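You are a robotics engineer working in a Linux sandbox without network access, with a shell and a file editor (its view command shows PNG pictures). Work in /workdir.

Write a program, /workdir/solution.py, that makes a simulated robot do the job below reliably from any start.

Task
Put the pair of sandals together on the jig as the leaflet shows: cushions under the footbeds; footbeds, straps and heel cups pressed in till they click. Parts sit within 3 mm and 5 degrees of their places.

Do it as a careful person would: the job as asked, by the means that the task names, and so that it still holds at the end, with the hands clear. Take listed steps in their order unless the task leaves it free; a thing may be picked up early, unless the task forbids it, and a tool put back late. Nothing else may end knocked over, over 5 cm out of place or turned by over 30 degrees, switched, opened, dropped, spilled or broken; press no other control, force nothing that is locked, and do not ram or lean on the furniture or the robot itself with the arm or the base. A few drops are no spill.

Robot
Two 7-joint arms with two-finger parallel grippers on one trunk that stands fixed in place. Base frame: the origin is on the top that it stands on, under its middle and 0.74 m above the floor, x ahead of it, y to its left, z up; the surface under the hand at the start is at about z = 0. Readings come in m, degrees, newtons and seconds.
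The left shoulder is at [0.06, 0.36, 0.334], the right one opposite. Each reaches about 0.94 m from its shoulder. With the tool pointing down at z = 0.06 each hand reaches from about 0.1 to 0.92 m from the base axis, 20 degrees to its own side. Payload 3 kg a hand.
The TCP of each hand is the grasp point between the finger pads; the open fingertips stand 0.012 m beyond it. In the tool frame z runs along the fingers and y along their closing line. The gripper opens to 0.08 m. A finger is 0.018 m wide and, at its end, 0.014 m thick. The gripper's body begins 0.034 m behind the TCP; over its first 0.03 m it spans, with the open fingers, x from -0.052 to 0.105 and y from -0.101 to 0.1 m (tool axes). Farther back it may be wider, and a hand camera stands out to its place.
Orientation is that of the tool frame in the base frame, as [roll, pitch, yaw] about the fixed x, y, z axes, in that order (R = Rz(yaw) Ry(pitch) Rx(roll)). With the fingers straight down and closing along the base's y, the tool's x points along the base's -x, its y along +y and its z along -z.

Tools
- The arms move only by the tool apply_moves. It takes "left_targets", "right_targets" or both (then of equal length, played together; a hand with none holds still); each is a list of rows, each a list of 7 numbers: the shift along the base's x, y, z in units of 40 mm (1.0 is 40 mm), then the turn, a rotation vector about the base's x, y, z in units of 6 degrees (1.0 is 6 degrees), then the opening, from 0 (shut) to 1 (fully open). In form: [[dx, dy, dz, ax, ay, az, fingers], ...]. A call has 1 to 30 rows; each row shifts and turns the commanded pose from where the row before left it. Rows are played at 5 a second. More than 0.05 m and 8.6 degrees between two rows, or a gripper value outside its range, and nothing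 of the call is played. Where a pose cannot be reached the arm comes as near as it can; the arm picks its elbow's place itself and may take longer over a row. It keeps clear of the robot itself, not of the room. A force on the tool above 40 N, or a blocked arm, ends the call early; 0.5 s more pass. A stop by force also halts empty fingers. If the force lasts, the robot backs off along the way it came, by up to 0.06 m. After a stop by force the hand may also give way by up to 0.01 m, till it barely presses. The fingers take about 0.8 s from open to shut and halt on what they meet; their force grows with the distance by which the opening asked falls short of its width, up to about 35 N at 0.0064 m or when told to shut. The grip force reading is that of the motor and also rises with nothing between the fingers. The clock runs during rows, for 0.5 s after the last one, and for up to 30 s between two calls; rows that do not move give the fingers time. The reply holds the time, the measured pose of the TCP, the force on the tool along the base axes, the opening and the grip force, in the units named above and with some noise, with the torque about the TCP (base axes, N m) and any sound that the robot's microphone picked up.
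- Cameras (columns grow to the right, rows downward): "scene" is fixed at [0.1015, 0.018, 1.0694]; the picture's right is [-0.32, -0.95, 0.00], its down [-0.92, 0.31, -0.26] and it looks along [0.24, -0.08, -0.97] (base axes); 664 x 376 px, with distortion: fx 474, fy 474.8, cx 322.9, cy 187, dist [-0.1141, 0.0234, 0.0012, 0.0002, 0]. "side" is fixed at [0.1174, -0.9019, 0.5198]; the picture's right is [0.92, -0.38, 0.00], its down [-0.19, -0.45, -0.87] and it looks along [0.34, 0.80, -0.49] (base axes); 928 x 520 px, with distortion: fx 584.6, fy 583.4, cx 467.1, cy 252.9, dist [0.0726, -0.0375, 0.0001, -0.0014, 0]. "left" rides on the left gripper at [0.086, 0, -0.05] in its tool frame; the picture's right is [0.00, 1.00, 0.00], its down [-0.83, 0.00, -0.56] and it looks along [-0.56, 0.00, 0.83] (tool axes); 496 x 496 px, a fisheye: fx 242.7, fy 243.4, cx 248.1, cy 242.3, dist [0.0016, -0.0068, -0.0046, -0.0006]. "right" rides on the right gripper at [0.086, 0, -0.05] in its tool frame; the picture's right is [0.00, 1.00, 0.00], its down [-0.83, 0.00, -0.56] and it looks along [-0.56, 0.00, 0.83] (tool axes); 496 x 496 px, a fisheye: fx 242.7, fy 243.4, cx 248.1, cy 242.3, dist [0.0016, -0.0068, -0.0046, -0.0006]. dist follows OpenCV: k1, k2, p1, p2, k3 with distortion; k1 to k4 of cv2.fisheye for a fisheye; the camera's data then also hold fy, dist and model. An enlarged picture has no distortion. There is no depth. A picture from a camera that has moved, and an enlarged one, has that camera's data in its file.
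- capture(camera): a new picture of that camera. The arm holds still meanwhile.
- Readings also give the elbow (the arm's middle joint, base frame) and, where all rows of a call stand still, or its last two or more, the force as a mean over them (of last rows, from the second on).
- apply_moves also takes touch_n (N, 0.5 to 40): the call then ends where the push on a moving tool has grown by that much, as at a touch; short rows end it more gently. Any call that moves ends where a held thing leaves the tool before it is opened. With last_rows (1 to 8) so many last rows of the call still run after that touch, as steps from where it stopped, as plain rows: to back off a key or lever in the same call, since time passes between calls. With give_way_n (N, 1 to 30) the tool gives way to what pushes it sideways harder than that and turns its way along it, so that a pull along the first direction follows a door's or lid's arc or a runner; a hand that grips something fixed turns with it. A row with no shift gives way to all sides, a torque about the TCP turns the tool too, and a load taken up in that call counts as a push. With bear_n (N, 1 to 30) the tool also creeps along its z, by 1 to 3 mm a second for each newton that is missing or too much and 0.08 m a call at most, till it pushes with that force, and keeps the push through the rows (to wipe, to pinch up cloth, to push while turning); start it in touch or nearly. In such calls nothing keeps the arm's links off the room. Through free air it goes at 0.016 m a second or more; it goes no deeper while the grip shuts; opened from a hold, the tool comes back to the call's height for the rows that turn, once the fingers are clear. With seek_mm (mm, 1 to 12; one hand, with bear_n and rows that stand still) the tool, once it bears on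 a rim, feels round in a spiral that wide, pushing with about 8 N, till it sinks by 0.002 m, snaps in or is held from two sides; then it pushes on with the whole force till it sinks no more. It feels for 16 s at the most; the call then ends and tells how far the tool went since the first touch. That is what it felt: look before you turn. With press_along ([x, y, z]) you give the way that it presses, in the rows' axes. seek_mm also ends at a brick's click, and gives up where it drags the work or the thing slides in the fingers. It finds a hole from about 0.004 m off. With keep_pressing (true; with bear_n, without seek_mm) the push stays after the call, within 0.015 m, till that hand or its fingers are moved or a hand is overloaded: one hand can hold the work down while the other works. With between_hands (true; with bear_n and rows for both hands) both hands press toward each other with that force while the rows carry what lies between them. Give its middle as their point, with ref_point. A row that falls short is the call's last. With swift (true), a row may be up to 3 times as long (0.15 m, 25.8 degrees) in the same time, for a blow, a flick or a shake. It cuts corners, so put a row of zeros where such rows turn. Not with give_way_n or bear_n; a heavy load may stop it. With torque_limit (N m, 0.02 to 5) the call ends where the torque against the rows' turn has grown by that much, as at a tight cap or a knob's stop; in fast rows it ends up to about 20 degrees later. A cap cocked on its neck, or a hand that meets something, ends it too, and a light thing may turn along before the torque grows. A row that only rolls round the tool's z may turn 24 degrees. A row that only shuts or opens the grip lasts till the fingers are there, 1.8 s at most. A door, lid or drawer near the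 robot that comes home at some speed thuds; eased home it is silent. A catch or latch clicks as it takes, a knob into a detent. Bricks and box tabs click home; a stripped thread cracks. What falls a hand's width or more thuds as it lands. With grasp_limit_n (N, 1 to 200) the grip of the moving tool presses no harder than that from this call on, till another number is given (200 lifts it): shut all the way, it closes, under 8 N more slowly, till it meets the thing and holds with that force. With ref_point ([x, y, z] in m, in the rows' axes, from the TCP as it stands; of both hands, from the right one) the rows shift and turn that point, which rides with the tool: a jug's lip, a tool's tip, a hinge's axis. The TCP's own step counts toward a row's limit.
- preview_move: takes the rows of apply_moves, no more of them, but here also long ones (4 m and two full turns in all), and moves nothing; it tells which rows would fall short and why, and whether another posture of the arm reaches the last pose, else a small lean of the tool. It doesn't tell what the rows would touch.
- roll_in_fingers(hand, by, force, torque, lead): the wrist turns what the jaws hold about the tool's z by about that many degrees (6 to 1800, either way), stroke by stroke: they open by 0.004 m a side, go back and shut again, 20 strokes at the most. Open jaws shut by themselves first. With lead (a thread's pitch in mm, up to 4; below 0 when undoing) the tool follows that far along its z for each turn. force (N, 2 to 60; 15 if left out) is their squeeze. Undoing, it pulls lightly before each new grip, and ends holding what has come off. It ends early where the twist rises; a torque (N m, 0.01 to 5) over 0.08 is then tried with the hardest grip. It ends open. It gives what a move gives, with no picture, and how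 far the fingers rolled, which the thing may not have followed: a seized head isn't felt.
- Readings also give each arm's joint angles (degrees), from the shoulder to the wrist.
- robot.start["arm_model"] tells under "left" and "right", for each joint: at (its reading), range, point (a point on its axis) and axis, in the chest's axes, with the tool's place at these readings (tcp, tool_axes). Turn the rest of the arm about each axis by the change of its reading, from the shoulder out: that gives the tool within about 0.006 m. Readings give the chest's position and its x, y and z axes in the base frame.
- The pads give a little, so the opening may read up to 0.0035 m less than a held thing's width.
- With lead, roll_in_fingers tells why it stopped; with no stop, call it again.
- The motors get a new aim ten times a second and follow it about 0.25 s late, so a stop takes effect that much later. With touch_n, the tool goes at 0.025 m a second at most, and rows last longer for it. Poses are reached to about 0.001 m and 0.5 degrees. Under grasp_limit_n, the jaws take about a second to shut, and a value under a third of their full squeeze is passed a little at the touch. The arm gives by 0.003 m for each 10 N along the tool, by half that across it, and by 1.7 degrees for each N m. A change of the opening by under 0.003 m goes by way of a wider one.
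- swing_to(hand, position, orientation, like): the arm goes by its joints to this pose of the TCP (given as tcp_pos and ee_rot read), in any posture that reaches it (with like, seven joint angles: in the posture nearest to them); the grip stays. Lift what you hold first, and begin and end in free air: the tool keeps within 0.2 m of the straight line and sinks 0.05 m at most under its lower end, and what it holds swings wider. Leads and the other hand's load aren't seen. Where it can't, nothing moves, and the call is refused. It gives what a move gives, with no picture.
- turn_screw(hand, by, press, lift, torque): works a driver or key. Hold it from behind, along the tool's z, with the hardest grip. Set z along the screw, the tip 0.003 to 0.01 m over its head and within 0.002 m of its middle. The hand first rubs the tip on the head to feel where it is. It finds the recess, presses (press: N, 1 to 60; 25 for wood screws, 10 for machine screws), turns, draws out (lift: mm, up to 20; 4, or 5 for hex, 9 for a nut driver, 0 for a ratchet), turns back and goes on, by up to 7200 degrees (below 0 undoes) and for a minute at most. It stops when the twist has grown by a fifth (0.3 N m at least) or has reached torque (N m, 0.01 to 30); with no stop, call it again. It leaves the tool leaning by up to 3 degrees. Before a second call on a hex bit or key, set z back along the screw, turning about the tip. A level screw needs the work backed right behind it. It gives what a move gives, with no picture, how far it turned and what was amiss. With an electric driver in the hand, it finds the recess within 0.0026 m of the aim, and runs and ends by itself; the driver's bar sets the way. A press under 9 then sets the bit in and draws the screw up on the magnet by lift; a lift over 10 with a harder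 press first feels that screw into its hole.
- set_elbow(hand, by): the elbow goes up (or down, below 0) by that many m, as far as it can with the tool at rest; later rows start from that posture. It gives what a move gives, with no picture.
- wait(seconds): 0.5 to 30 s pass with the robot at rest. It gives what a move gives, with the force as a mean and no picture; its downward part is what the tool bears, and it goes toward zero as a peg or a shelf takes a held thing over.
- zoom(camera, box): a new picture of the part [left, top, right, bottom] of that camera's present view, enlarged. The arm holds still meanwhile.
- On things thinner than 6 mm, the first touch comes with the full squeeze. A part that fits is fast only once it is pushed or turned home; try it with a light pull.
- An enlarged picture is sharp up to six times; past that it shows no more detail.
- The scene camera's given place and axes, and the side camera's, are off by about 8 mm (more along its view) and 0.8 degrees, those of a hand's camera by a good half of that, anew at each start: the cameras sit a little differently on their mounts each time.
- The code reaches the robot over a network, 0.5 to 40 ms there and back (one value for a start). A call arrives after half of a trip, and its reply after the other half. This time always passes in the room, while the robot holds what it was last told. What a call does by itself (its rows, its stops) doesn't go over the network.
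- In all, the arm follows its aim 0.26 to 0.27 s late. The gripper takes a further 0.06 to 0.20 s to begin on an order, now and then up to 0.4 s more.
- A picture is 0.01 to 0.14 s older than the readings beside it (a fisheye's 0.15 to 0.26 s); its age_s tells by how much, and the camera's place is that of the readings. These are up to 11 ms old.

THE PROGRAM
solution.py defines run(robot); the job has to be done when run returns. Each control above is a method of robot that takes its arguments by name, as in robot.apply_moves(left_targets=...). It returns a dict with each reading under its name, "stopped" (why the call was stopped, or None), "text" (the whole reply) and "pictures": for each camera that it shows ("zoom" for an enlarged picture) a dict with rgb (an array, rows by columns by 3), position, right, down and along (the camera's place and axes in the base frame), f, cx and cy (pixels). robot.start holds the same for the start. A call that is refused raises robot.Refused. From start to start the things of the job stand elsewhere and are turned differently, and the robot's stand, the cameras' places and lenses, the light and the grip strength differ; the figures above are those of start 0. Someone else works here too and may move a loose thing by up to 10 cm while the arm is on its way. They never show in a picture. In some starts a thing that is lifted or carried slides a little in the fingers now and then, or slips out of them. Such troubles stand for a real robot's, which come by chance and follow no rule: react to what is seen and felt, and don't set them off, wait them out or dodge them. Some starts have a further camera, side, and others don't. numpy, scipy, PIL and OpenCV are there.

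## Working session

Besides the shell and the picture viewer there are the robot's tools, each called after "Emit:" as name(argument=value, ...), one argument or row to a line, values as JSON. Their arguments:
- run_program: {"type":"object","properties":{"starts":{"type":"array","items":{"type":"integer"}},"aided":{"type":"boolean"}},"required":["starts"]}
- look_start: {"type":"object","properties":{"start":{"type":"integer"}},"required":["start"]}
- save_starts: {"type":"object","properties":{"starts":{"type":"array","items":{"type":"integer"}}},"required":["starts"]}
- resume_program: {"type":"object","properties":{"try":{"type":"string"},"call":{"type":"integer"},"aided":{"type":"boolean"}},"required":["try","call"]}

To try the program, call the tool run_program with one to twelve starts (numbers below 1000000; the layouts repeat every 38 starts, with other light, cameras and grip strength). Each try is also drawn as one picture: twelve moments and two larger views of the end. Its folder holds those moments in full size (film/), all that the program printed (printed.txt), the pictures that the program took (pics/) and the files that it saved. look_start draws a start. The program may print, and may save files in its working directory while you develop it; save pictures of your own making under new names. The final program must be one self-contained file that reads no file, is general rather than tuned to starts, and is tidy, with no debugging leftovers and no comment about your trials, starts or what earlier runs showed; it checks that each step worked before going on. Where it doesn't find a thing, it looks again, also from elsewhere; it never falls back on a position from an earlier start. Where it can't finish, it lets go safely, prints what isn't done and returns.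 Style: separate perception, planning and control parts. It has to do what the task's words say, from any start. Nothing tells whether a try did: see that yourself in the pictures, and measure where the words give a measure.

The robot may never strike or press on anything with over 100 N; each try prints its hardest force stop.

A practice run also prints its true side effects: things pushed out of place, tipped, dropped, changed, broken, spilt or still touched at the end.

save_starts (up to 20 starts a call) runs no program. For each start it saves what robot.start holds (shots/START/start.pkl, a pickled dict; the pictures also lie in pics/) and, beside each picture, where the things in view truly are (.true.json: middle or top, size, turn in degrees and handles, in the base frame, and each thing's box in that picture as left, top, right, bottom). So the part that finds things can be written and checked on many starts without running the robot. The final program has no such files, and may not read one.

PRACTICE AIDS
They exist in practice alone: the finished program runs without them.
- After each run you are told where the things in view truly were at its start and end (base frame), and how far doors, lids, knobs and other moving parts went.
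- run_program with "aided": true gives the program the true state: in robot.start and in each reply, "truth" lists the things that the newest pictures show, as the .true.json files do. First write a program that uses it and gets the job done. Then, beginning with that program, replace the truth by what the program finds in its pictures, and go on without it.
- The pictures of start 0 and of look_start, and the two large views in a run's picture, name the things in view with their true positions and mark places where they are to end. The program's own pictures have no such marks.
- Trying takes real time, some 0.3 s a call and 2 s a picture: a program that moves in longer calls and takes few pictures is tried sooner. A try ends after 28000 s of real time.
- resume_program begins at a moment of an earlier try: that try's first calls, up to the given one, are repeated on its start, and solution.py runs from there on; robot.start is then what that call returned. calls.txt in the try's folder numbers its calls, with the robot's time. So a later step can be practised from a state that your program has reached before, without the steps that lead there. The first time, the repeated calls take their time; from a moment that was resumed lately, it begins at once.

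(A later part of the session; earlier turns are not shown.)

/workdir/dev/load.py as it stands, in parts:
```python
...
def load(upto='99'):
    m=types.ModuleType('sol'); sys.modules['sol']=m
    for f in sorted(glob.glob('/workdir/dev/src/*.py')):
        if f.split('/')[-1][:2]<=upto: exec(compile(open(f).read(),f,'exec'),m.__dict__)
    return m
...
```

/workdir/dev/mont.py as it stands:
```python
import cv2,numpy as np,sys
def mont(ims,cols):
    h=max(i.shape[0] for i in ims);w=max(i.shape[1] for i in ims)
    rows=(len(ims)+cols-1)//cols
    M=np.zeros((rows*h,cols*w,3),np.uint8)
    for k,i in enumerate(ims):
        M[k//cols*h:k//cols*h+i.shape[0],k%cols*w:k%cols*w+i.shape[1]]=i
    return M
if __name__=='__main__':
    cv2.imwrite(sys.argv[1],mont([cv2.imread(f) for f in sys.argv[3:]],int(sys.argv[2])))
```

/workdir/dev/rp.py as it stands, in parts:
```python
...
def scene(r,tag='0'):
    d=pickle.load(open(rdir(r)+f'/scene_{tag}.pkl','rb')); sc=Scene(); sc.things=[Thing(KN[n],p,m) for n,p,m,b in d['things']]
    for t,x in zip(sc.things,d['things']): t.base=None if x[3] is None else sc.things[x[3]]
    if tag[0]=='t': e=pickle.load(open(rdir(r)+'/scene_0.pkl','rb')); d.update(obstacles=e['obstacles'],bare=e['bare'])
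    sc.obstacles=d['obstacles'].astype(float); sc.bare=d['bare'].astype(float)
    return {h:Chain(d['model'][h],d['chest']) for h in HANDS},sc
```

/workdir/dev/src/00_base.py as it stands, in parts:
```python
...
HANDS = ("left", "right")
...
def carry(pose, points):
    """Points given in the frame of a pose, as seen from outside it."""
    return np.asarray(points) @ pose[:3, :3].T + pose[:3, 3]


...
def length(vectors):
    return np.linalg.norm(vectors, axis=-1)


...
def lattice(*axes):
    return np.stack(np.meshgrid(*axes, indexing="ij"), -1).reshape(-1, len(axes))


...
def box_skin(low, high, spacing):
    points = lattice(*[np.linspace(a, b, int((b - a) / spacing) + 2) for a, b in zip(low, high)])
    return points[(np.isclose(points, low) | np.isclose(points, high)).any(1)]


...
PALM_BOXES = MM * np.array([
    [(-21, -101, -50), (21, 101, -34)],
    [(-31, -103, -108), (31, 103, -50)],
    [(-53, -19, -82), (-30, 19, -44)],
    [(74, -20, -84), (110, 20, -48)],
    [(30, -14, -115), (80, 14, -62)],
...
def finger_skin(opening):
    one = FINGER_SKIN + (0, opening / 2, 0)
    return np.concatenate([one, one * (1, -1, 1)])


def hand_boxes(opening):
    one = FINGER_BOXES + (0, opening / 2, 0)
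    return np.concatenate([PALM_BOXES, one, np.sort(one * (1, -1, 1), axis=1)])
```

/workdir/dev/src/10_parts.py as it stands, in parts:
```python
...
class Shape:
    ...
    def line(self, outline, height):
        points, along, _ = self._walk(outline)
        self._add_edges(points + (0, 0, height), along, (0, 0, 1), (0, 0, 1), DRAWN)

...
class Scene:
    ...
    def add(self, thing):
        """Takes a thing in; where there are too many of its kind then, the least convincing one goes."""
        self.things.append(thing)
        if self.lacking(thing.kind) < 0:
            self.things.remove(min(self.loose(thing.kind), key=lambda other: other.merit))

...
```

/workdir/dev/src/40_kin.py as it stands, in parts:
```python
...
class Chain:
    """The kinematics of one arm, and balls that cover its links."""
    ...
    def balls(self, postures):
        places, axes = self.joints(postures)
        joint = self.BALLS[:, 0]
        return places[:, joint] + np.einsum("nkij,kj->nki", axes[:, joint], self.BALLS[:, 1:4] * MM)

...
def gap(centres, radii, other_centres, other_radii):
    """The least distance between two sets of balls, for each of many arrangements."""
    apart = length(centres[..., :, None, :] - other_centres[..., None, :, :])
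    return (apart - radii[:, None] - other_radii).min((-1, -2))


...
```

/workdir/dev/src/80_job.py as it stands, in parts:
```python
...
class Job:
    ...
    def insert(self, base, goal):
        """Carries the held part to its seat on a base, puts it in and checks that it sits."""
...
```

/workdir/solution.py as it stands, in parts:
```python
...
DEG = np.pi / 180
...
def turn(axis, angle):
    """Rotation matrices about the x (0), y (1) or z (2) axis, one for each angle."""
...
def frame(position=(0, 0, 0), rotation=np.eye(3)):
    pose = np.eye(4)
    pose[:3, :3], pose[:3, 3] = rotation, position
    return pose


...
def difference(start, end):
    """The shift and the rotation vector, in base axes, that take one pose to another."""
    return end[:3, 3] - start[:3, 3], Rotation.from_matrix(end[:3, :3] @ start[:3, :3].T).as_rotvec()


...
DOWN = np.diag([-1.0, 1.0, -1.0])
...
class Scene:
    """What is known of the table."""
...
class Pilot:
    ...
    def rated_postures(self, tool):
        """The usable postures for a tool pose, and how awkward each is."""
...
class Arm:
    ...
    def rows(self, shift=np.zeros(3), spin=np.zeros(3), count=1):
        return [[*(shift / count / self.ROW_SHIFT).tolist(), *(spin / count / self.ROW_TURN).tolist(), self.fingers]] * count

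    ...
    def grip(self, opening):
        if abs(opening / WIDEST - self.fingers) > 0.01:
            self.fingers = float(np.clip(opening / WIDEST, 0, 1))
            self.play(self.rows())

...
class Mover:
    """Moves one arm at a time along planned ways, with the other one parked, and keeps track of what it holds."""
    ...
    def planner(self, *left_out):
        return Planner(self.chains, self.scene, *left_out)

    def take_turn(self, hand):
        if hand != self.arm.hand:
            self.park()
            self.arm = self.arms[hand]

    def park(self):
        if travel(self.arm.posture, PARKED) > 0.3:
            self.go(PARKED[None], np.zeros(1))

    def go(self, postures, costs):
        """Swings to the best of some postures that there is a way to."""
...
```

```bash
cd /workdir/dev; cat > exp3.py <<'E'

import time, pickle
def run(robot):
    sc=Scene(); m=Mover(robot,sc)
    m.take_turn('right'); m.park(); m.take_turn('left')
    arm=m.arm
    P=m.planner().pilots['left']
    tool=frame((0.3,-0.25,0.15),turn(2,-90*DEG)@DOWN)
    m.go(*P.rated_postures(tool)); arm.grip(0.042)
    for tgt in (frame((0.175,-0.365,0.012),DOWN),frame((0.175,-0.365,0.012),turn(2,np.pi)@DOWN),frame((0.157,-0.288,0.012),turn(2,36*DEG)@DOWN@turn(1,-30*DEG)),frame((0.157,-0.288,0.012),turn(2,36*DEG)@DOWN@turn(1,30*DEG)),frame((0.22,-0.25,0.012),DOWN)):
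      for n in (1,10):
        s,r=difference(arm.tool,tgt); t=time.time()
        try:
            R=robot.preview_move(left_targets=arm.rows(s,r,n)); print(round(time.time()-t,2),{k:v for k,v in R.items() if k!='text'} if n==1 else '',R['text'])
        except robot.Refused as e: print('REF',e)
E
cat src/*.py exp3.py > ../solution.py
```

```text
(no output)
```

Emit:
run_program(
  starts=[30],
)

```text
start 30: the program ran to its end; ended at 9 s after 15 calls; force stops 0; side effects: none; picture: runs/028_start30/film.png
truly, at the start (base frame, m): sandal jig middle [0.285, -0.04, 0.016], turned -90.0 degrees; left sandal sole middle [0.264, 0.133, 0.014], turned -2.0 degrees; heel cushion middle [0.115, 0.015, 0.005], turned 75.0 degrees; ball cushion middle [0.472, 0.21, 0.005], turned -156.0 degrees; right sandal sole middle [0.273, -0.223, 0.014], turned -179.0 degrees; heel cushion middle [0.175, -0.365, 0.005], turned -60.0 degrees; ball cushion middle [0.067, -0.203, 0.005], turned -5.0 degrees; left footbed middle [0.275, 0.242, 0.004], turned 2.0 degrees; toe strap middle [0.509, 0.294, 0.022], turned 165.0 degrees; instep strap middle [0.432, 0.124, 0.028], turned 2.0 degrees; ankle strap middle [0.457, 0.045, 0.032], turned -7.0 degrees; heel cup middle [0.392, 0.346, 0.026], turned -29.0 degrees; right footbed middle [0.321, -0.315, 0.004], turned 179.0 degrees; toe strap middle [0.535, -0.381, 0.022], turned 100.0 degrees; instep strap middle [0.421, -0.228, 0.028], turned -49.0 degrees; ankle strap middle [0.444, -0.127, 0.032], turned -16.0 degrees
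truly, at the end (base frame, m): sandal jig middle [0.285, -0.04, 0.016], turned -90.0 degrees; left sandal sole middle [0.264, 0.133, 0.014], turned -2.0 degrees; heel cushion middle [0.115, 0.015, 0.005], turned 75.0 degrees; ball cushion middle [0.472, 0.21, 0.005], turned -156.0 degrees; right sandal sole middle [0.273, -0.223, 0.014], turned -179.0 degrees; heel cushion middle [0.175, -0.365, 0.005], turned -60.0 degrees; ball cushion middle [0.067, -0.203, 0.005], turned -5.0 degrees; left footbed middle [0.275, 0.242, 0.004], turned 2.0 degrees; toe strap middle [0.509, 0.294, 0.022], turned 165.0 degrees; instep strap middle [0.432, 0.124, 0.028], turned 2.0 degrees; ankle strap middle [0.457, 0.045, 0.032], turned -7.0 degrees; heel cup middle [0.392, 0.346, 0.026], turned -29.0 degrees; right footbed middle [0.321, -0.315, 0.004], turned 179.0 degrees; toe strap middle [0.535, -0.381, 0.022], turned 100.0 degrees; instep strap middle [0.421, -0.228, 0.028], turned -49.0 degrees; ankle strap middle [0.444, -0.127, 0.032], turned -16.0 degrees
m would meet the robot's body; short by 0.135 m and 55.0 degrees; no clear posture reaches the last pose from here)", 'pictures': {}} left hand would fall short: row 1 (row 1: the arm would meet the robot's body; short by 0.135 m and 55.0 degrees; no clear posture reaches the last pose from here)
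0.34  left hand would fall short: row 4, 5, 6, 7, 8, 9, 10 (row 4: the arm would meet the robot's body; short by 0.003 m and 1.0 degrees; no clear posture reaches the last pose from here)
0.3 {'stopped': None, 'left hand would fall short': "row 1 (row 1: the arm would meet the robot's body; short by 0.069 m and 29.0 degrees; no clear posture reaches the last pose from here)", 'pictures': {}} left hand would fall short: row 1 (row 1: the arm would meet the robot's body; short by 0.069 m and 29.0 degrees; no clear posture reaches the last pose from here)
0.27  left hand would fall short: row 8, 9, 10 (row 8: the arm would meet the robot's body; short by 0.025 m and 11.0 degrees; no clear posture reaches the last pose from here)
0.36 {'stopped': None, 'left hand would fall short': "row 1 (row 1: the arm would meet the robot's body; short by 0.133 m and 84.0 degrees; no clear posture reaches the last pose from here)", 'pictures': {}} left hand would fall short: row 1 (row 1: the arm would meet the robot's body; short by 0.133 m and 84.0 degrees; no clear posture reaches the last pose from here)
0.42  left hand would fall short: row 4, 5, 6, 7, 8, 9, 10 (row 4: the arm would meet the robot's body; short by 0.011 m and 7.0 degrees; no clear posture reaches the last pose from here)
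0.32 {'stopped': None, 'left hand would fall short': "row 1 (row 1: the arm would meet the robot's body; short by 0.057 m and 36.0 degrees; no clear posture reaches the last pose from here; it does with the tool turned by [-18.0, 24.0, 0.0] degrees about the base axes)", 'pictures': {}} left hand would fall short: row 1 (row 1: the arm would meet the robot's body; short by 0.057 m and 36.0 degrees; no clear posture reaches the last pose from here; it does with the tool turned by [-18.0, 24.0, 0.0] degrees about the base axes)
0.29  left hand would fall short: row 8, 9, 10 (row 8: the arm would meet the robot's body; short by 0.017 m and 10.0 degrees; no clear posture reaches the last pose from here; it does with the tool turned by [-18.0, 24.0, 0.0] degrees about the base axes)
0.08 {'stopped': None, 'every row is in reach': '', 'pictures': {}} every row is in reach
0.1  every row is in reach
```

```bash
cd /workdir/dev; cat > exp3.py <<'E'

import time, pickle, re
def run(robot):
    sc=Scene(); m=Mover(robot,sc)
    m.take_turn('right'); m.park(); m.take_turn('left')
    arm=m.arm; out=[]
    P=m.planner().pilots['left']; arm.grip(0.042)
    for name,base,bearings,R0 in (('R',np.array([.06,-.36,0]),(-30,0,30,60,90,120),.23),('P',np.zeros(3),(-45,0,45,90,135),.23),('L',np.array([.06,.36,0]),(0,-45,-90),.36)):
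      for b in bearings:
        rad=turn(2,b*DEG)@X
        for yaw,tilt in ((180,0),(180,-25),(180,-45),(0,0),(0,25),(0,45),(90,0),(135,0),(225,0)):
            rot=turn(2,(b+yaw)*DEG)@DOWN@turn(1,tilt*DEG)
            if rot[:,2]@rad>1e-6: rot=turn(2,(b+yaw)*DEG)@DOWN@turn(1,-tilt*DEG)
            tool=frame(base+R0*rad+.12*Z,rot)
            try: m.go(*P.rated_postures(tool))
            except Setback as e: out.append((name,b,yaw,tilt,None,rot,None,str(e),None)); continue
            for z in (.012,.04,.08,.14):
                a=frame(base+R0*rad+z*Z,rot)
                R=robot.preview_move(left_targets=arm.rows(*difference(arm.tool,a),3)+arm.rows(-R0*rad))
                g=re.search(r'\(row (\d+): (.*?); short by ([\d.]+)',R['text'])
                out.append((name,b,yaw,tilt,z,rot,float(g[3]) if g and g[1]=='4' else None,R['text'],arm.posture))
    pickle.dump(out,open('out.pkl','wb'))
E
cat src/*.py exp3.py > ../solution.py
```

```text
(no output)
```

Emit:
run_program(
  starts=[1],
  aided=true,
)

```text
start 1: the program ran to its end; ended at 220 s after 311 calls; force stops 4, the hardest at 57 N; side effects: bs side01 was pushed out of place; bs base was pushed out of place; bs side11 was pushed out of place; picture: runs/029_start1/film.png
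truly, at the start (base frame, m): sandal jig middle [0.335, -0.39, 0.016], turned -90.0 degrees; left sandal sole middle [0.333, -0.214, 0.014], turned -1.0 degrees; heel cushion middle [0.258, -0.055, 0.005], turned -15.0 degrees; ball cushion middle [0.503, -0.05, 0.005], turned -38.0 degrees; right sandal sole middle [0.285, -0.575, 0.014], turned 5.0 degrees; heel cushion middle [0.354, -0.762, 0.005], turned -133.0 degrees; ball cushion middle [0.141, -0.672, 0.005], turned -12.0 degrees; left footbed middle [0.335, -0.122, 0.004], turned 0.0 degrees; toe strap middle [0.501, 0.013, 0.022], turned -101.0 degrees; instep strap middle [0.426, -0.061, 0.028], turned 92.0 degrees; ankle strap middle [0.489, -0.296, 0.032], turned 13.0 degrees; heel cup middle [0.517, -0.12, 0.026], turned 24.0 degrees; right footbed middle [0.465, -0.707, 0.004], turned 95.0 degrees; toe strap middle [0.278, -0.738, 0.022], turned 1.0 degrees; instep strap middle [0.495, -0.565, 0.028], turned -11.0 degrees; ankle strap middle [0.437, -0.56, 0.032], turned 8.0 degrees
truly, at the end (base frame, m): sandal jig middle [0.335, -0.39, 0.016], turned -90.0 degrees; left sandal sole middle [0.333, -0.214, 0.014], turned -1.0 degrees; heel cushion middle [0.258, -0.055, 0.005], turned -15.0 degrees; ball cushion middle [0.503, -0.05, 0.005], turned -38.0 degrees; right sandal sole middle [0.285, -0.575, 0.014], turned 5.0 degrees; heel cushion middle [0.354, -0.762, 0.005], turned -133.0 degrees; ball cushion middle [0.141, -0.672, 0.005], turned -12.0 degrees; left footbed middle [0.335, -0.122, 0.004], turned 0.0 degrees; toe strap middle [0.501, 0.013, 0.022], turned -101.0 degrees; instep strap middle [0.426, -0.061, 0.028], turned 92.0 degrees; ankle strap middle [0.489, -0.296, 0.032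], turned 13.0 degrees; heel cup middle [0.517, -0.12, 0.026], turned 24.0 degrees; right footbed middle [0.465, -0.707, 0.004], turned 95.0 degrees; toe strap middle [0.278, -0.738, 0.022], turned 1.0 degrees; instep strap middle [0.495, -0.565, 0.028], turned -11.0 degrees; ankle strap middle [0.437, -0.56, 0.032], turned 8.0 degrees
```

```bash
cd /workdir/dev; python - <<'E'
import pickle,re,collections
O=pickle.load(open('/workdir/runs/029_start1/out.pkl','rb'))
D=collections.OrderedDict()
for n,b,yaw,tilt,z,rot,d,t,q in O:
    g=re.search(r'\(row (\d+): (.*?);',t)
    D.setdefault((n,b),{}).setdefault((yaw,tilt),[]).append('-' if z is None else ('?' if d is None else f"{d*1000:.0f}")+('' if g and 'body' in g[2] else '*'))
for k,v in D.items(): print(k,' | '.join(f"{a[0]},{a[1]}: "+' '.join(x) for a,x in v.items()))
print(collections.Counter(re.sub(r'\d','',g[2]) for *_,t,q in O if (g:=re.search(r'\(row (\d+): (.*?);',t))))
E
```

```text
('R', -30) 180,0: - | 180,-25: - | 180,-45: - | 0,0: - | 0,25: - | 0,45: - | 90,0: - | 135,0: - | 225,0: -
('R', 0) 180,0: - | 180,-25: 129 129 129 126* | 180,-45: - | 0,0: - | 0,25: 172 172 137* 128* | 0,45: - | 90,0: - | 135,0: - | 225,0: -
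('R', 30) 180,0: 159 159 159 137* | 180,-25: 135 135 135 126* | 180,-45: 110 119 119 120 | 0,0: - | 0,25: 176 176 139* 132* | 0,45: 139 139 119 119 | 90,0: 206 206 206 171* | 135,0: 178 178 171 150* | 225,0: 172 172 172 150*
('R', 60) 180,0: - | 180,-25: 136 136 136 119 | 180,-45: 112 121 121 129* | 0,0: - | 0,25: 177 177 141* 125* | 0,45: 141 141 120* 130* | 90,0: - | 135,0: - | 225,0: -
('R', 90) 180,0: - | 180,-25: - | 180,-45: - | 0,0: - | 0,25: - | 0,45: - | 90,0: - | 135,0: - | 225,0: -
('R', 120) 180,0: - | 180,-25: - | 180,-45: - | 0,0: - | 0,25: - | 0,45: - | 90,0: - | 135,0: - | 225,0: -
('P', -45) 180,0: - | 180,-25: 61 63 41 32 | 180,-45: 41 66 44 22 | 0,0: - | 0,25: 97 81 75 64 | 0,45: 50 66 43 28 | 90,0: - | 135,0: - | 225,0: -
('P', 0) 180,0: 86 86 67 58 | 180,-25: 62 65 41 25 | 180,-45: 41 67 44 ?* | 0,0: 142 130 118 103 | 0,25: 91 82 73 60 | 0,45: 52 67 44 23 | 90,0: 149 133 115 101 | 135,0: 96 83 59 41 | 225,0: 103 86 64 37
('P', 45) 180,0: ?* 88 70 60 | 180,-25: 63 66 41 31 | 180,-45: 41 69 42 23 | 0,0: ?* 137 123 112 | 0,25: 101 85 78 66 | 0,45: 53 68 42 27 | 90,0: ?* 139 119 109 | 135,0: ?* 85 62 55 | 225,0: ?* 86 64* 163*
('P', 90) 180,0: - | 180,-25: - | 180,-45: - | 0,0: - | 0,25: - | 0,45: - | 90,0: - | 135,0: - | 225,0: -
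('P', 135) 180,0: 87 87 88 92 | 180,-25: 64 65 57 66 | 180,-45: 45* 66 42 44 | 0,0: 145 140 141 150 | 0,25: 102 116* 109 117 | 0,45: 58 68 68 76 | 90,0: 153 138 132 141 | 135,0: 106 86 91 92 | 225,0: 102 86 88 102
('L', 0) 180,0: - | 180,-25: - | 180,-45: 107 117 124* 129* | 0,0: - | 0,25: - | 0,45: 135 135 125* 130* | 90,0: 204 203 248* 264 | 135,0: 178 176 248* 264* | 225,0: 161 161 248* 264*
('L', -45) 180,0: 157 157 292* 282* | 180,-25: 178* 192* 202* 178 | 180,-45: 112 120 125* 129* | 0,0: 214 214 245* 256* | 0,25: 177* 175 164* 159* | 0,45: 139 139 126* 131* | 90,0: 205 205 246* 256* | 135,0: 177 177 245* 256* | 225,0: 168 168 245* 256*
('L', -90) 180,0: - | 180,-25: - | 180,-45: - | 0,0: - | 0,25: - | 0,45: - | 90,0: - | 135,0: - | 225,0: -
Counter({"the arm would meet the robot's body": 182, 'joint  at its end ( is at the shoulder)': 34, 'the arm would meet the other arm': 15, 'joint ,  at its end ( is at the shoulder)': 4})
```

```bash
cd /workdir/dev; cat > /tmp/k.py <<'E'
import sys; sys.path.insert(0,'/workdir/dev')
from rp import *
import re
O=pickle.load(open('/workdir/runs/029_start1/out.pkl','rb'))
B={'R':np.array([.06,-.36,0]),'L':np.array([.06,.36,0])}
for n,b,yaw,tilt,z,rot,d,t,q in O:
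    if n=='P' or d is None or 'joint' in t or b==60: continue
    tool=frame(d*(turn(2,b*DEG)@X),rot); o=[]
    for i,bx in enumerate(hand_boxes(.042)):
        P=carry(tool,box_skin(*bx,.003)); r=length(P[:,:2]); k=r.argmin(); o.append((r[k]*1000,i,P[r<r[k]+.001,2].min()*1000))
    o.sort(); print(n,b,yaw,tilt,z,d,'ARM' if 'other arm' in t else '',' '.join(f'{r:.0f}(box{i} z{h:.0f})' for r,i,h in o[:3]))
E
python /tmp/k.py
```

```text
R 0 180 -25 0.012 0.129  93(box5 z136) 100(box2 z62) 117(box6 z-8)
R 0 180 -25 0.04 0.129  93(box5 z136) 100(box2 z62) 117(box6 z-8)
R 0 180 -25 0.08 0.129  93(box5 z136) 100(box2 z62) 117(box6 z-8)
R 0 180 -25 0.14 0.126 ARM 90(box5 z136) 97(box2 z62) 115(box6 z-8)
R 0 0 25 0.012 0.172  93(box3 z90) 126(box4 z90) 160(box6 z-8)
R 0 0 25 0.04 0.172  93(box3 z90) 126(box4 z90) 160(box6 z-8)
R 0 0 25 0.08 0.137 ARM 58(box3 z90) 91(box4 z90) 125(box6 z-8)
R 0 0 25 0.14 0.128 ARM 49(box3 z90) 82(box4 z90) 116(box6 z-8)
R 30 180 0 0.012 0.159  69(box5 z108) 106(box2 z44) 128(box1 z50)
R 30 180 0 0.04 0.159  69(box5 z108) 106(box2 z44) 128(box1 z50)
R 30 180 0 0.08 0.159  69(box5 z108) 106(box2 z44) 128(box1 z50)
R 30 180 0 0.14 0.137 ARM 47(box5 z108) 84(box2 z44) 106(box1 z50)
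R 30 180 -25 0.012 0.135  99(box5 z136) 106(box2 z62) 123(box6 z-8)
R 30 180 -25 0.04 0.135  99(box5 z136) 106(box2 z62) 123(box6 z-8)
R 30 180 -25 0.08 0.135  99(box5 z136) 106(box2 z62) 123(box6 z-8)
R 30 180 -25 0.14 0.126 ARM 90(box5 z136) 97(box2 z62) 115(box9 z-8)
R 30 180 -45 0.012 0.11  97(box9 z-2) 97(box6 z-2) 104(box2 z69)
R 30 180 -45 0.04 0.119  106(box6 z-2) 106(box9 z-2) 113(box2 z69)
R 30 180 -45 0.08 0.119  106(box6 z-2) 106(box9 z-2) 113(box2 z69)
R 30 180 -45 0.14 0.12  107(box6 z-2) 107(box9 z-2) 114(box2 z69)
R 30 0 25 0.012 0.176  97(box3 z90) 130(box4 z90) 164(box6 z-8)
R 30 0 25 0.04 0.176  97(box3 z90) 130(box4 z90) 164(box6 z-8)
R 30 0 25 0.08 0.139 ARM 60(box3 z90) 93(box4 z90) 127(box6 z-8)
R 30 0 25 0.14 0.132 ARM 53(box3 z90) 86(box4 z90) 120(box6 z-8)
R 30 0 45 0.012 0.139  95(box3 z112) 126(box6 z-2) 126(box9 z-2)
R 30 0 45 0.04 0.139  95(box3 z112) 126(box6 z-2) 126(box9 z-2)
R 30 0 45 0.08 0.119  75(box3 z112) 106(box6 z-2) 106(box9 z-2)
R 30 0 45 0.14 0.119  75(box3 z112) 106(box6 z-2) 106(box9 z-2)
R 30 90 0 0.012 0.206  103(box1 z50) 105(box0 z34) 158(box8 z14)
R 30 90 0 0.04 0.206  103(box1 z50) 105(box0 z34) 158(box8 z14)
R 30 90 0 0.08 0.206  103(box1 z50) 105(box0 z34) 158(box8 z14)
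R 30 90 0 0.14 0.171 ARM 68(box1 z50) 70(box0 z34) 123(box8 z14)
R 30 135 0 0.012 0.178  88(box5 z108) 98(box1 z50) 108(box0 z34)
R 30 135 0 0.04 0.178  88(box5 z108) 98(box1 z50) 108(box0 z34)
R 30 135 0 0.08 0.171  82(box5 z108) 92(box1 z50) 102(box0 z34)
R 30 135 0 0.14 0.15 ARM 63(box5 z108) 75(box1 z50) 85(box0 z34)
R 30 225 0 0.012 0.172  83(box5 z108) 93(box1 z50) 103(box0 z34)
R 30 225 0 0.04 0.172  83(box5 z108) 93(box1 z50) 103(box0 z34)
R 30 225 0 0.08 0.172  83(box5 z108) 93(box1 z50) 103(box0 z34)
R 30 225 0 0.14 0.15 ARM 63(box5 z108) 75(box1 z50) 85(box0 z34)
L 0 180 -45 0.012 0.107  94(box6 z-2) 94(box9 z-2) 101(box2 z69)
L 0 180 -45 0.04 0.117  104(box6 z-2) 104(box9 z-2) 111(box2 z69)
L 0 0 45 0.012 0.135  91(box3 z112) 122(box6 z-2) 122(box9 z-2)
L 0 0 45 0.04 0.135  91(box3 z112) 122(box6 z-2) 122(box9 z-2)
L 0 90 0 0.012 0.204  101(box1 z50) 103(box0 z34) 156(box8 z14)
L 0 90 0 0.04 0.203  100(box1 z50) 102(box0 z34) 155(box8 z14)
L 0 90 0 0.14 0.264  161(box1 z50) 163(box0 z34) 216(box8 z14)
L 0 135 0 0.012 0.178  88(box5 z108) 98(box1 z50) 108(box0 z34)
L 0 135 0 0.04 0.176  87(box5 z108) 96(box1 z50) 106(box0 z34)
L 0 225 0 0.012 0.161  73(box5 z108) 84(box1 z50) 94(box0 z34)
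L 0 225 0 0.04 0.161  73(box5 z108) 84(box1 z50) 94(box0 z34)
L -45 180 0 0.012 0.157  67(box5 z108) 104(box2 z44) 126(box1 z50)
L -45 180 0 0.04 0.157  67(box5 z108) 104(box2 z44) 126(box1 z50)
L -45 180 -25 0.14 0.178  142(box5 z136) 149(box2 z62) 166(box6 z-8)
L -45 180 -45 0.012 0.112  99(box6 z-2) 99(box9 z-2) 106(box2 z69)
L -45 180 -45 0.04 0.12  107(box6 z-2) 107(box9 z-2) 114(box2 z69)
L -45 0 0 0.012 0.214  104(box3 z48) 134(box4 z62) 169(box5 z108)
L -45 0 0 0.04 0.214  104(box3 z48) 134(box4 z62) 169(box5 z108)
L -45 0 25 0.04 0.175  96(box3 z90) 129(box4 z90) 163(box6 z-8)
L -45 0 45 0.012 0.139  95(box3 z112) 126(box6 z-2) 126(box9 z-2)
L -45 0 45 0.04 0.139  95(box3 z112) 126(box6 z-2) 126(box9 z-2)
L -45 90 0 0.012 0.205  102(box1 z50) 104(box0 z34) 157(box8 z14)
L -45 90 0 0.04 0.205  102(box1 z50) 104(box0 z34) 157(box8 z14)
L -45 135 0 0.012 0.177  88(box5 z108) 97(box1 z50) 107(box0 z34)
L -45 135 0 0.04 0.177  88(box5 z108) 97(box1 z50) 107(box0 z34)
L -45 225 0 0.012 0.168  79(box5 z108) 89(box1 z50) 99(box0 z34)
L -45 225 0 0.04 0.168  79(box5 z108) 89(box1 z50) 99(box0 z34)
```

```bash
cd /workdir; ls runs/029_start1/film | head -20; python - <<'E'
import cv2,numpy as np
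a=cv2.imread('/workdir/start0/pics/000_side.png'); print(a.shape)
import glob
f=sorted(glob.glob('/workdir/runs/027_start30/film/*')); print(f[:20], cv2.imread(f[0]).shape)
E
```

```text
00_0s.png
01_15s.png
02_35s.png
03_46s.png
04_71s.png
05_84s.png
06_111s.png
07_126s.png
08_151s.png
09_172s.png
10_204s.png
11_220s.png
(520, 928, 3)
['/workdir/runs/027_start30/film/00_0s.png', '/workdir/runs/027_start30/film/01_23s.png', '/workdir/runs/027_start30/film/02_52s.png', '/workdir/runs/027_start30/film/03_95s.png', '/workdir/runs/027_start30/film/04_126s.png', '/workdir/runs/027_start30/film/05_158s.png', '/workdir/runs/027_start30/film/06_224s.png', '/workdir/runs/027_start30/film/07_309s.png', '/workdir/runs/027_start30/film/08_405s.png', '/workdir/runs/027_start30/film/09_576s.png', '/workdir/runs/027_start30/film/10_713s.png', '/workdir/runs/027_start30/film/11_868s.png'] (400, 640, 3)
```

View /workdir/runs/027_start30/film.png

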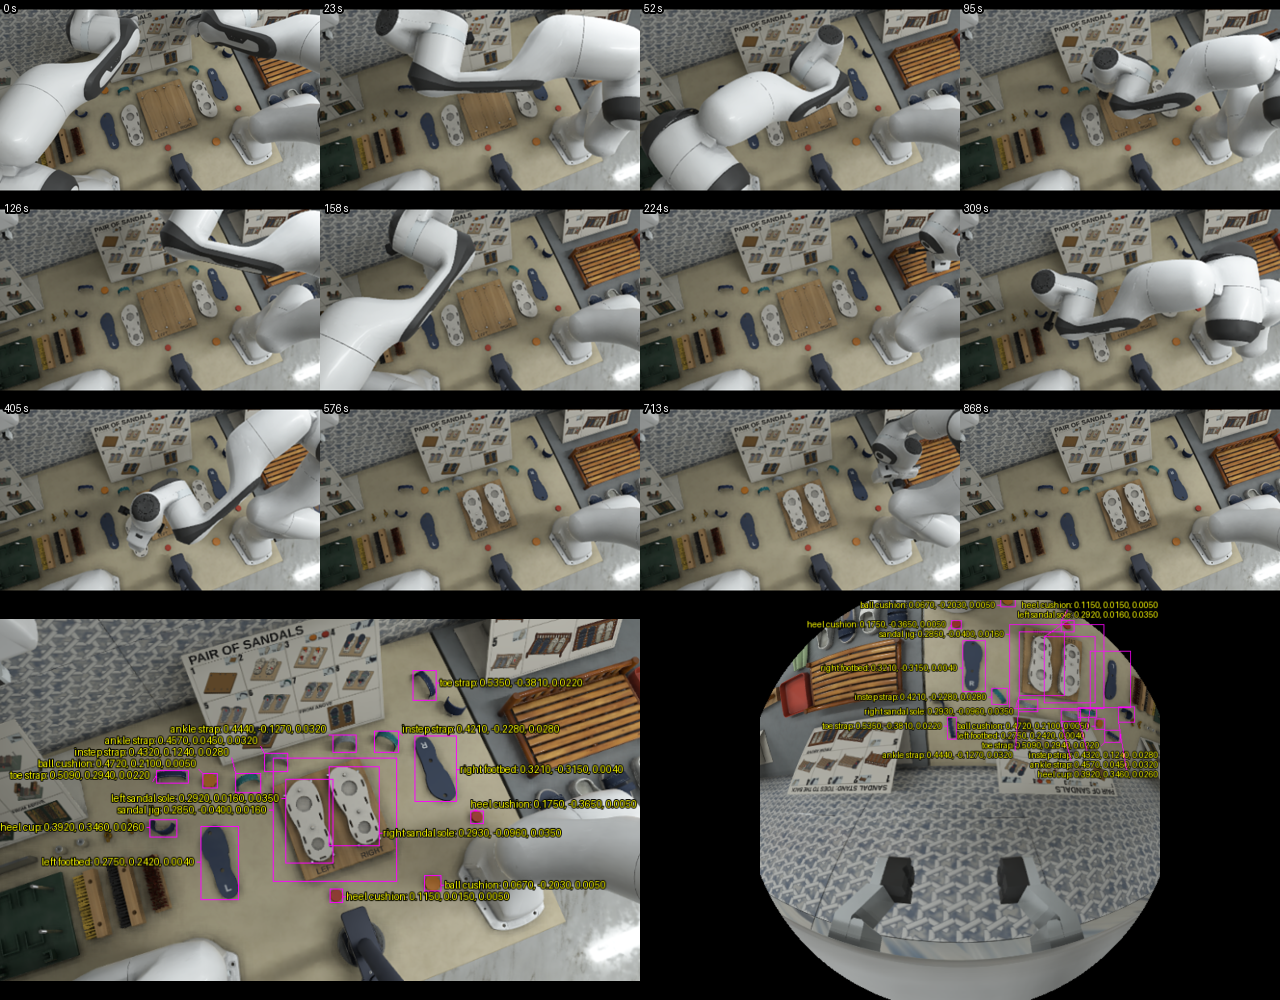

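```bash
cd /workdir/dev; cat > /tmp/h.py <<'E'
import sys; sys.path.insert(0,'/workdir/dev')
from rp import *
ims=[]
for s in range(38):
    st=pickle.load(open(f'/workdir/shots/{s}/start.pkl','rb'))
    if 'side' not in st['pictures']: continue
    p=st['pictures']['side']; R=np.array([p['right'],p['down'],p['along']])
    K=np.array([[p['f'],0,p['cx']],[0,p.get('fy',p['f']),p['cy']],[0,0,1]])
    for h in HANDS:
        tool=frame(st[h+'_tcp_pos'],Rotation.from_euler('xyz',st[h+'_ee_rot'],degrees=True).as_matrix())
        pr=lambda P: cv2.projectPoints((carry(tool,P)-p['position'])@R.T,np.zeros(3),np.zeros(3),K,np.array(p['dist'],float))[0][:,0]
        u=pr(np.array([[0,0,-.1]]))[0]; d=length(tool[:3,3]-p['position']); r=int(.17*p['f']/d)
        H,W=p['rgb'].shape[:2]
        if d<.85 and r<u[0]<W-r and r*.6<u[1]<H-r:
            im=cv2.copyMakeBorder(np.asarray(p['rgb'])[...,::-1],r,r,r,r,0)[int(u[1]):int(u[1])+2*r,int(u[0]):int(u[0])+2*r]; k=400/(2*r); im=cv2.resize(im,(400,400),interpolation=cv2.INTER_CUBIC)
            for b in PALM_BOXES[[2,5]]:
                C=lattice(*b.T); U=((pr(C)-u.astype(int)+r)*k).astype(int)
                for i in range(8):
                    for j in (1,2,4):
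                        if i&j: cv2.line(im,tuple(map(int,U[i])),tuple(map(int,U[i-j])),(0,0,255),1)
            ims.append(im)
print(len(ims)); cv2.imwrite('/workdir/pics/m1.png',np.hstack(ims[:3]))
E
python /tmp/h.py
cat > /tmp/b.py <<'E'
import sys; sys.path.insert(0,'/workdir/dev')
from rp import *
import re
A=[];B=[]
for f in sorted(glob.glob('/workdir/runs/02[3-7]_start*/dev.txt')):
    try: ch,_=scene(f.split('/')[3],'end')
    except Exception as e: continue
    last=None; seen=set()
    for l in open(f):
        g=re.findall(r'\[([-\d. ]{20,})\]',l)
        if not g: continue
        q=np.array(g[-1].split(),float)*DEG
        if len(q)!=7: continue
        p=re.search(r'\[(-?[\d.e-]+), (-?[\d.e-]+), (-?[\d.e-]+)\]',l)
        if not p: continue
        p=np.array(p.groups(),float); h=min(HANDS,key=lambda h:length(ch[h].tool(q*ch[h].signs)[:3,3]-p)); q=q*ch[h].signs
        if 'REFUSED' in l:
            if last is not None and np.abs(q-last).max()<2.1*DEG and tuple(last) not in seen: B.append((f.split('/')[3],h,last,ch)); seen.add(tuple(last))
        elif ' swing ' in l: last=q; A.append((f.split('/')[3],h,q,ch))
pickle.dump((A,B),open('/tmp/ab.pkl','wb')); print(len(A),len(B))
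def info(h,q,ch):
    c=ch[h]; b=c.balls(q)[0]; R=Chain.RADII; sk=carry(c.tool(q),np.concatenate([box_skin(*x,.005) for x in PALM_BOXES[:5]]+[finger_skin(.05)]))
    def cyl(P): return np.min([length(np.c_[length((P-k.shoulder)[:,:2])-.106,P[:,2]-.16].clip(0))+np.c_[length((P-k.shoulder)[:,:2])-.106,P[:,2]-.16].max(1).clip(None,0) for k in ch.values()],axis=0)
    g=cyl(b[5:17])-R[5:17]; D=length(b[9:,None]-b[None,:5])-R[9:,None]-R[:5]; i,j=np.unravel_index(D.argmin(),D.shape)
    pg=length(b[3:,:2])-R[3:]
    return f"hand-cyl {cyl(sk).min()*1000:.0f} ball-cyl {g.min()*1000:.0f}(#{g.argmin()+5}) self {D.min()*1000:.0f}({i+9},{j}) col {gap(b[9:],R[9:],c.column[:3,:3],c.column[:3,3])*1000:.0f} pole {pg.min()*1000:.0f}(#{pg.argmin()+3} z{b[pg.argmin()+3,2]:.2f})"
prev=None
for r,h,q,ch in B:
    if prev is None or np.abs(q-prev).max()>4*DEG: print(r,h[0],(q/DEG).round(),info(h,q,ch))
    prev=q
E
python /tmp/b.py
```

```text
1
2063 35
026_start12 r [ 40.  43.  38. 116. -38.  24. -19.] hand-cyl -6 ball-cyl 28(#16) self 264(9,4) col 340 pole 114(#11 z0.25)
026_start12 r [ 40.  44.  39. 114. -30.  28. -44.] hand-cyl -9 ball-cyl 24(#16) self 272(9,4) col 357 pole 124(#9 z0.34)
026_start12 r [ 30.  55.  53. 105. -40.  47. -76.] hand-cyl -18 ball-cyl 25(#16) self 281(9,4) col 381 pole 163(#9 z0.35)
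027_start12 r [ 24.  47.  49. 122. -30.  25.  34.] hand-cyl -9 ball-cyl 77(#16) self 254(9,0) col 327 pole 127(#11 z0.27)
027_start19 r [-20.  -1.  58. 165. -97.   7.  55.] hand-cyl 90 ball-cyl 97(#11) self 19(9,0) col 85 pole 179(#18 z0.14)
027_start19 r [ -9.   1.  56. 166. -99.   1.  61.] hand-cyl 72 ball-cyl 89(#11) self 18(9,0) col 77 pole 111(#18 z0.15)
027_start29 r [58. 53. 12. 81. 24. 96. 31.] hand-cyl -2 ball-cyl 84(#16) self 319(10,4) col 457 pole 115(#5 z0.47)
027_start30 l [ -31.   71.  -56.   85.   23.   37. -106.] hand-cyl 12 ball-cyl 71(#16) self 316(10,4) col 453 pole 233(#6 z0.43)
027_start30 r [-46.  22.  46. 162. 143. -25.  38.] hand-cyl -8 ball-cyl 30(#16) self 61(10,0) col 35 pole 339(#3 z0.44)
027_start30 r [-44.  14.  35. 167. 135. -22.  34.] hand-cyl -14 ball-cyl 27(#16) self 39(10,0) col 33 pole 326(#3 z0.44)
027_start30 l [ -31.   71.  -56.   87.   23.   39. -103.] hand-cyl -3 ball-cyl 53(#16) self 314(10,4) col 447 pole 233(#6 z0.43)
027_start30 r [  23.   20.  -38.  162. -142.  -26.  -27.] hand-cyl -4 ball-cyl 32(#16) self 67(9,1) col 45 pole 295(#4 z0.53)
027_start30 r [   6.   15.  -16.  162. -149.  -28.  -41.] hand-cyl -7 ball-cyl 37(#16) self 74(17,2) col 35 pole 300(#19 z0.16)
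027_start30 l [-57.  71. -25.  55. -20.  77. -62.] hand-cyl -9 ball-cyl 62(#16) self 334(9,4) col 501 pole 111(#6 z0.39)
027_start30 l [ -31.   71.  -56.   87.   22.   38. -104.] hand-cyl -4 ball-cyl 54(#16) self 314(10,4) col 448 pole 233(#6 z0.43)
027_start30 l [-64.  69. -12.  55. -33.  79. -58.] hand-cyl -12 ball-cyl 58(#16) self 330(9,4) col 494 pole 86(#6 z0.38)
027_start8 l [-33.  51. -43. 113.  42.  14.  20.] hand-cyl -8 ball-cyl 37(#16) self 267(10,4) col 343 pole 137(#12 z0.23)
027_start8 l [-21.  82. -74.  90.  62.  66.  73.] hand-cyl 5 ball-cyl 50(#16) self 293(10,4) col 408 pole 230(#10 z0.31)
027_start8 l [-29.  48. -40. 108. 106.   9.  99.] hand-cyl -3 ball-cyl 88(#16) self 263(10,4) col 335 pole 220(#14 z0.28)
027_start8 r [-13.  16.  54. 167. 137. -19.  50.] hand-cyl -7 ball-cyl 24(#16) self 24(10,0) col 25 pole 190(#12 z0.26)
027_start8 l [-33.  50. -43. 113.  42.  14.  19.] hand-cyl -7 ball-cyl 41(#16) self 267(10,4) col 344 pole 139(#12 z0.24)
```

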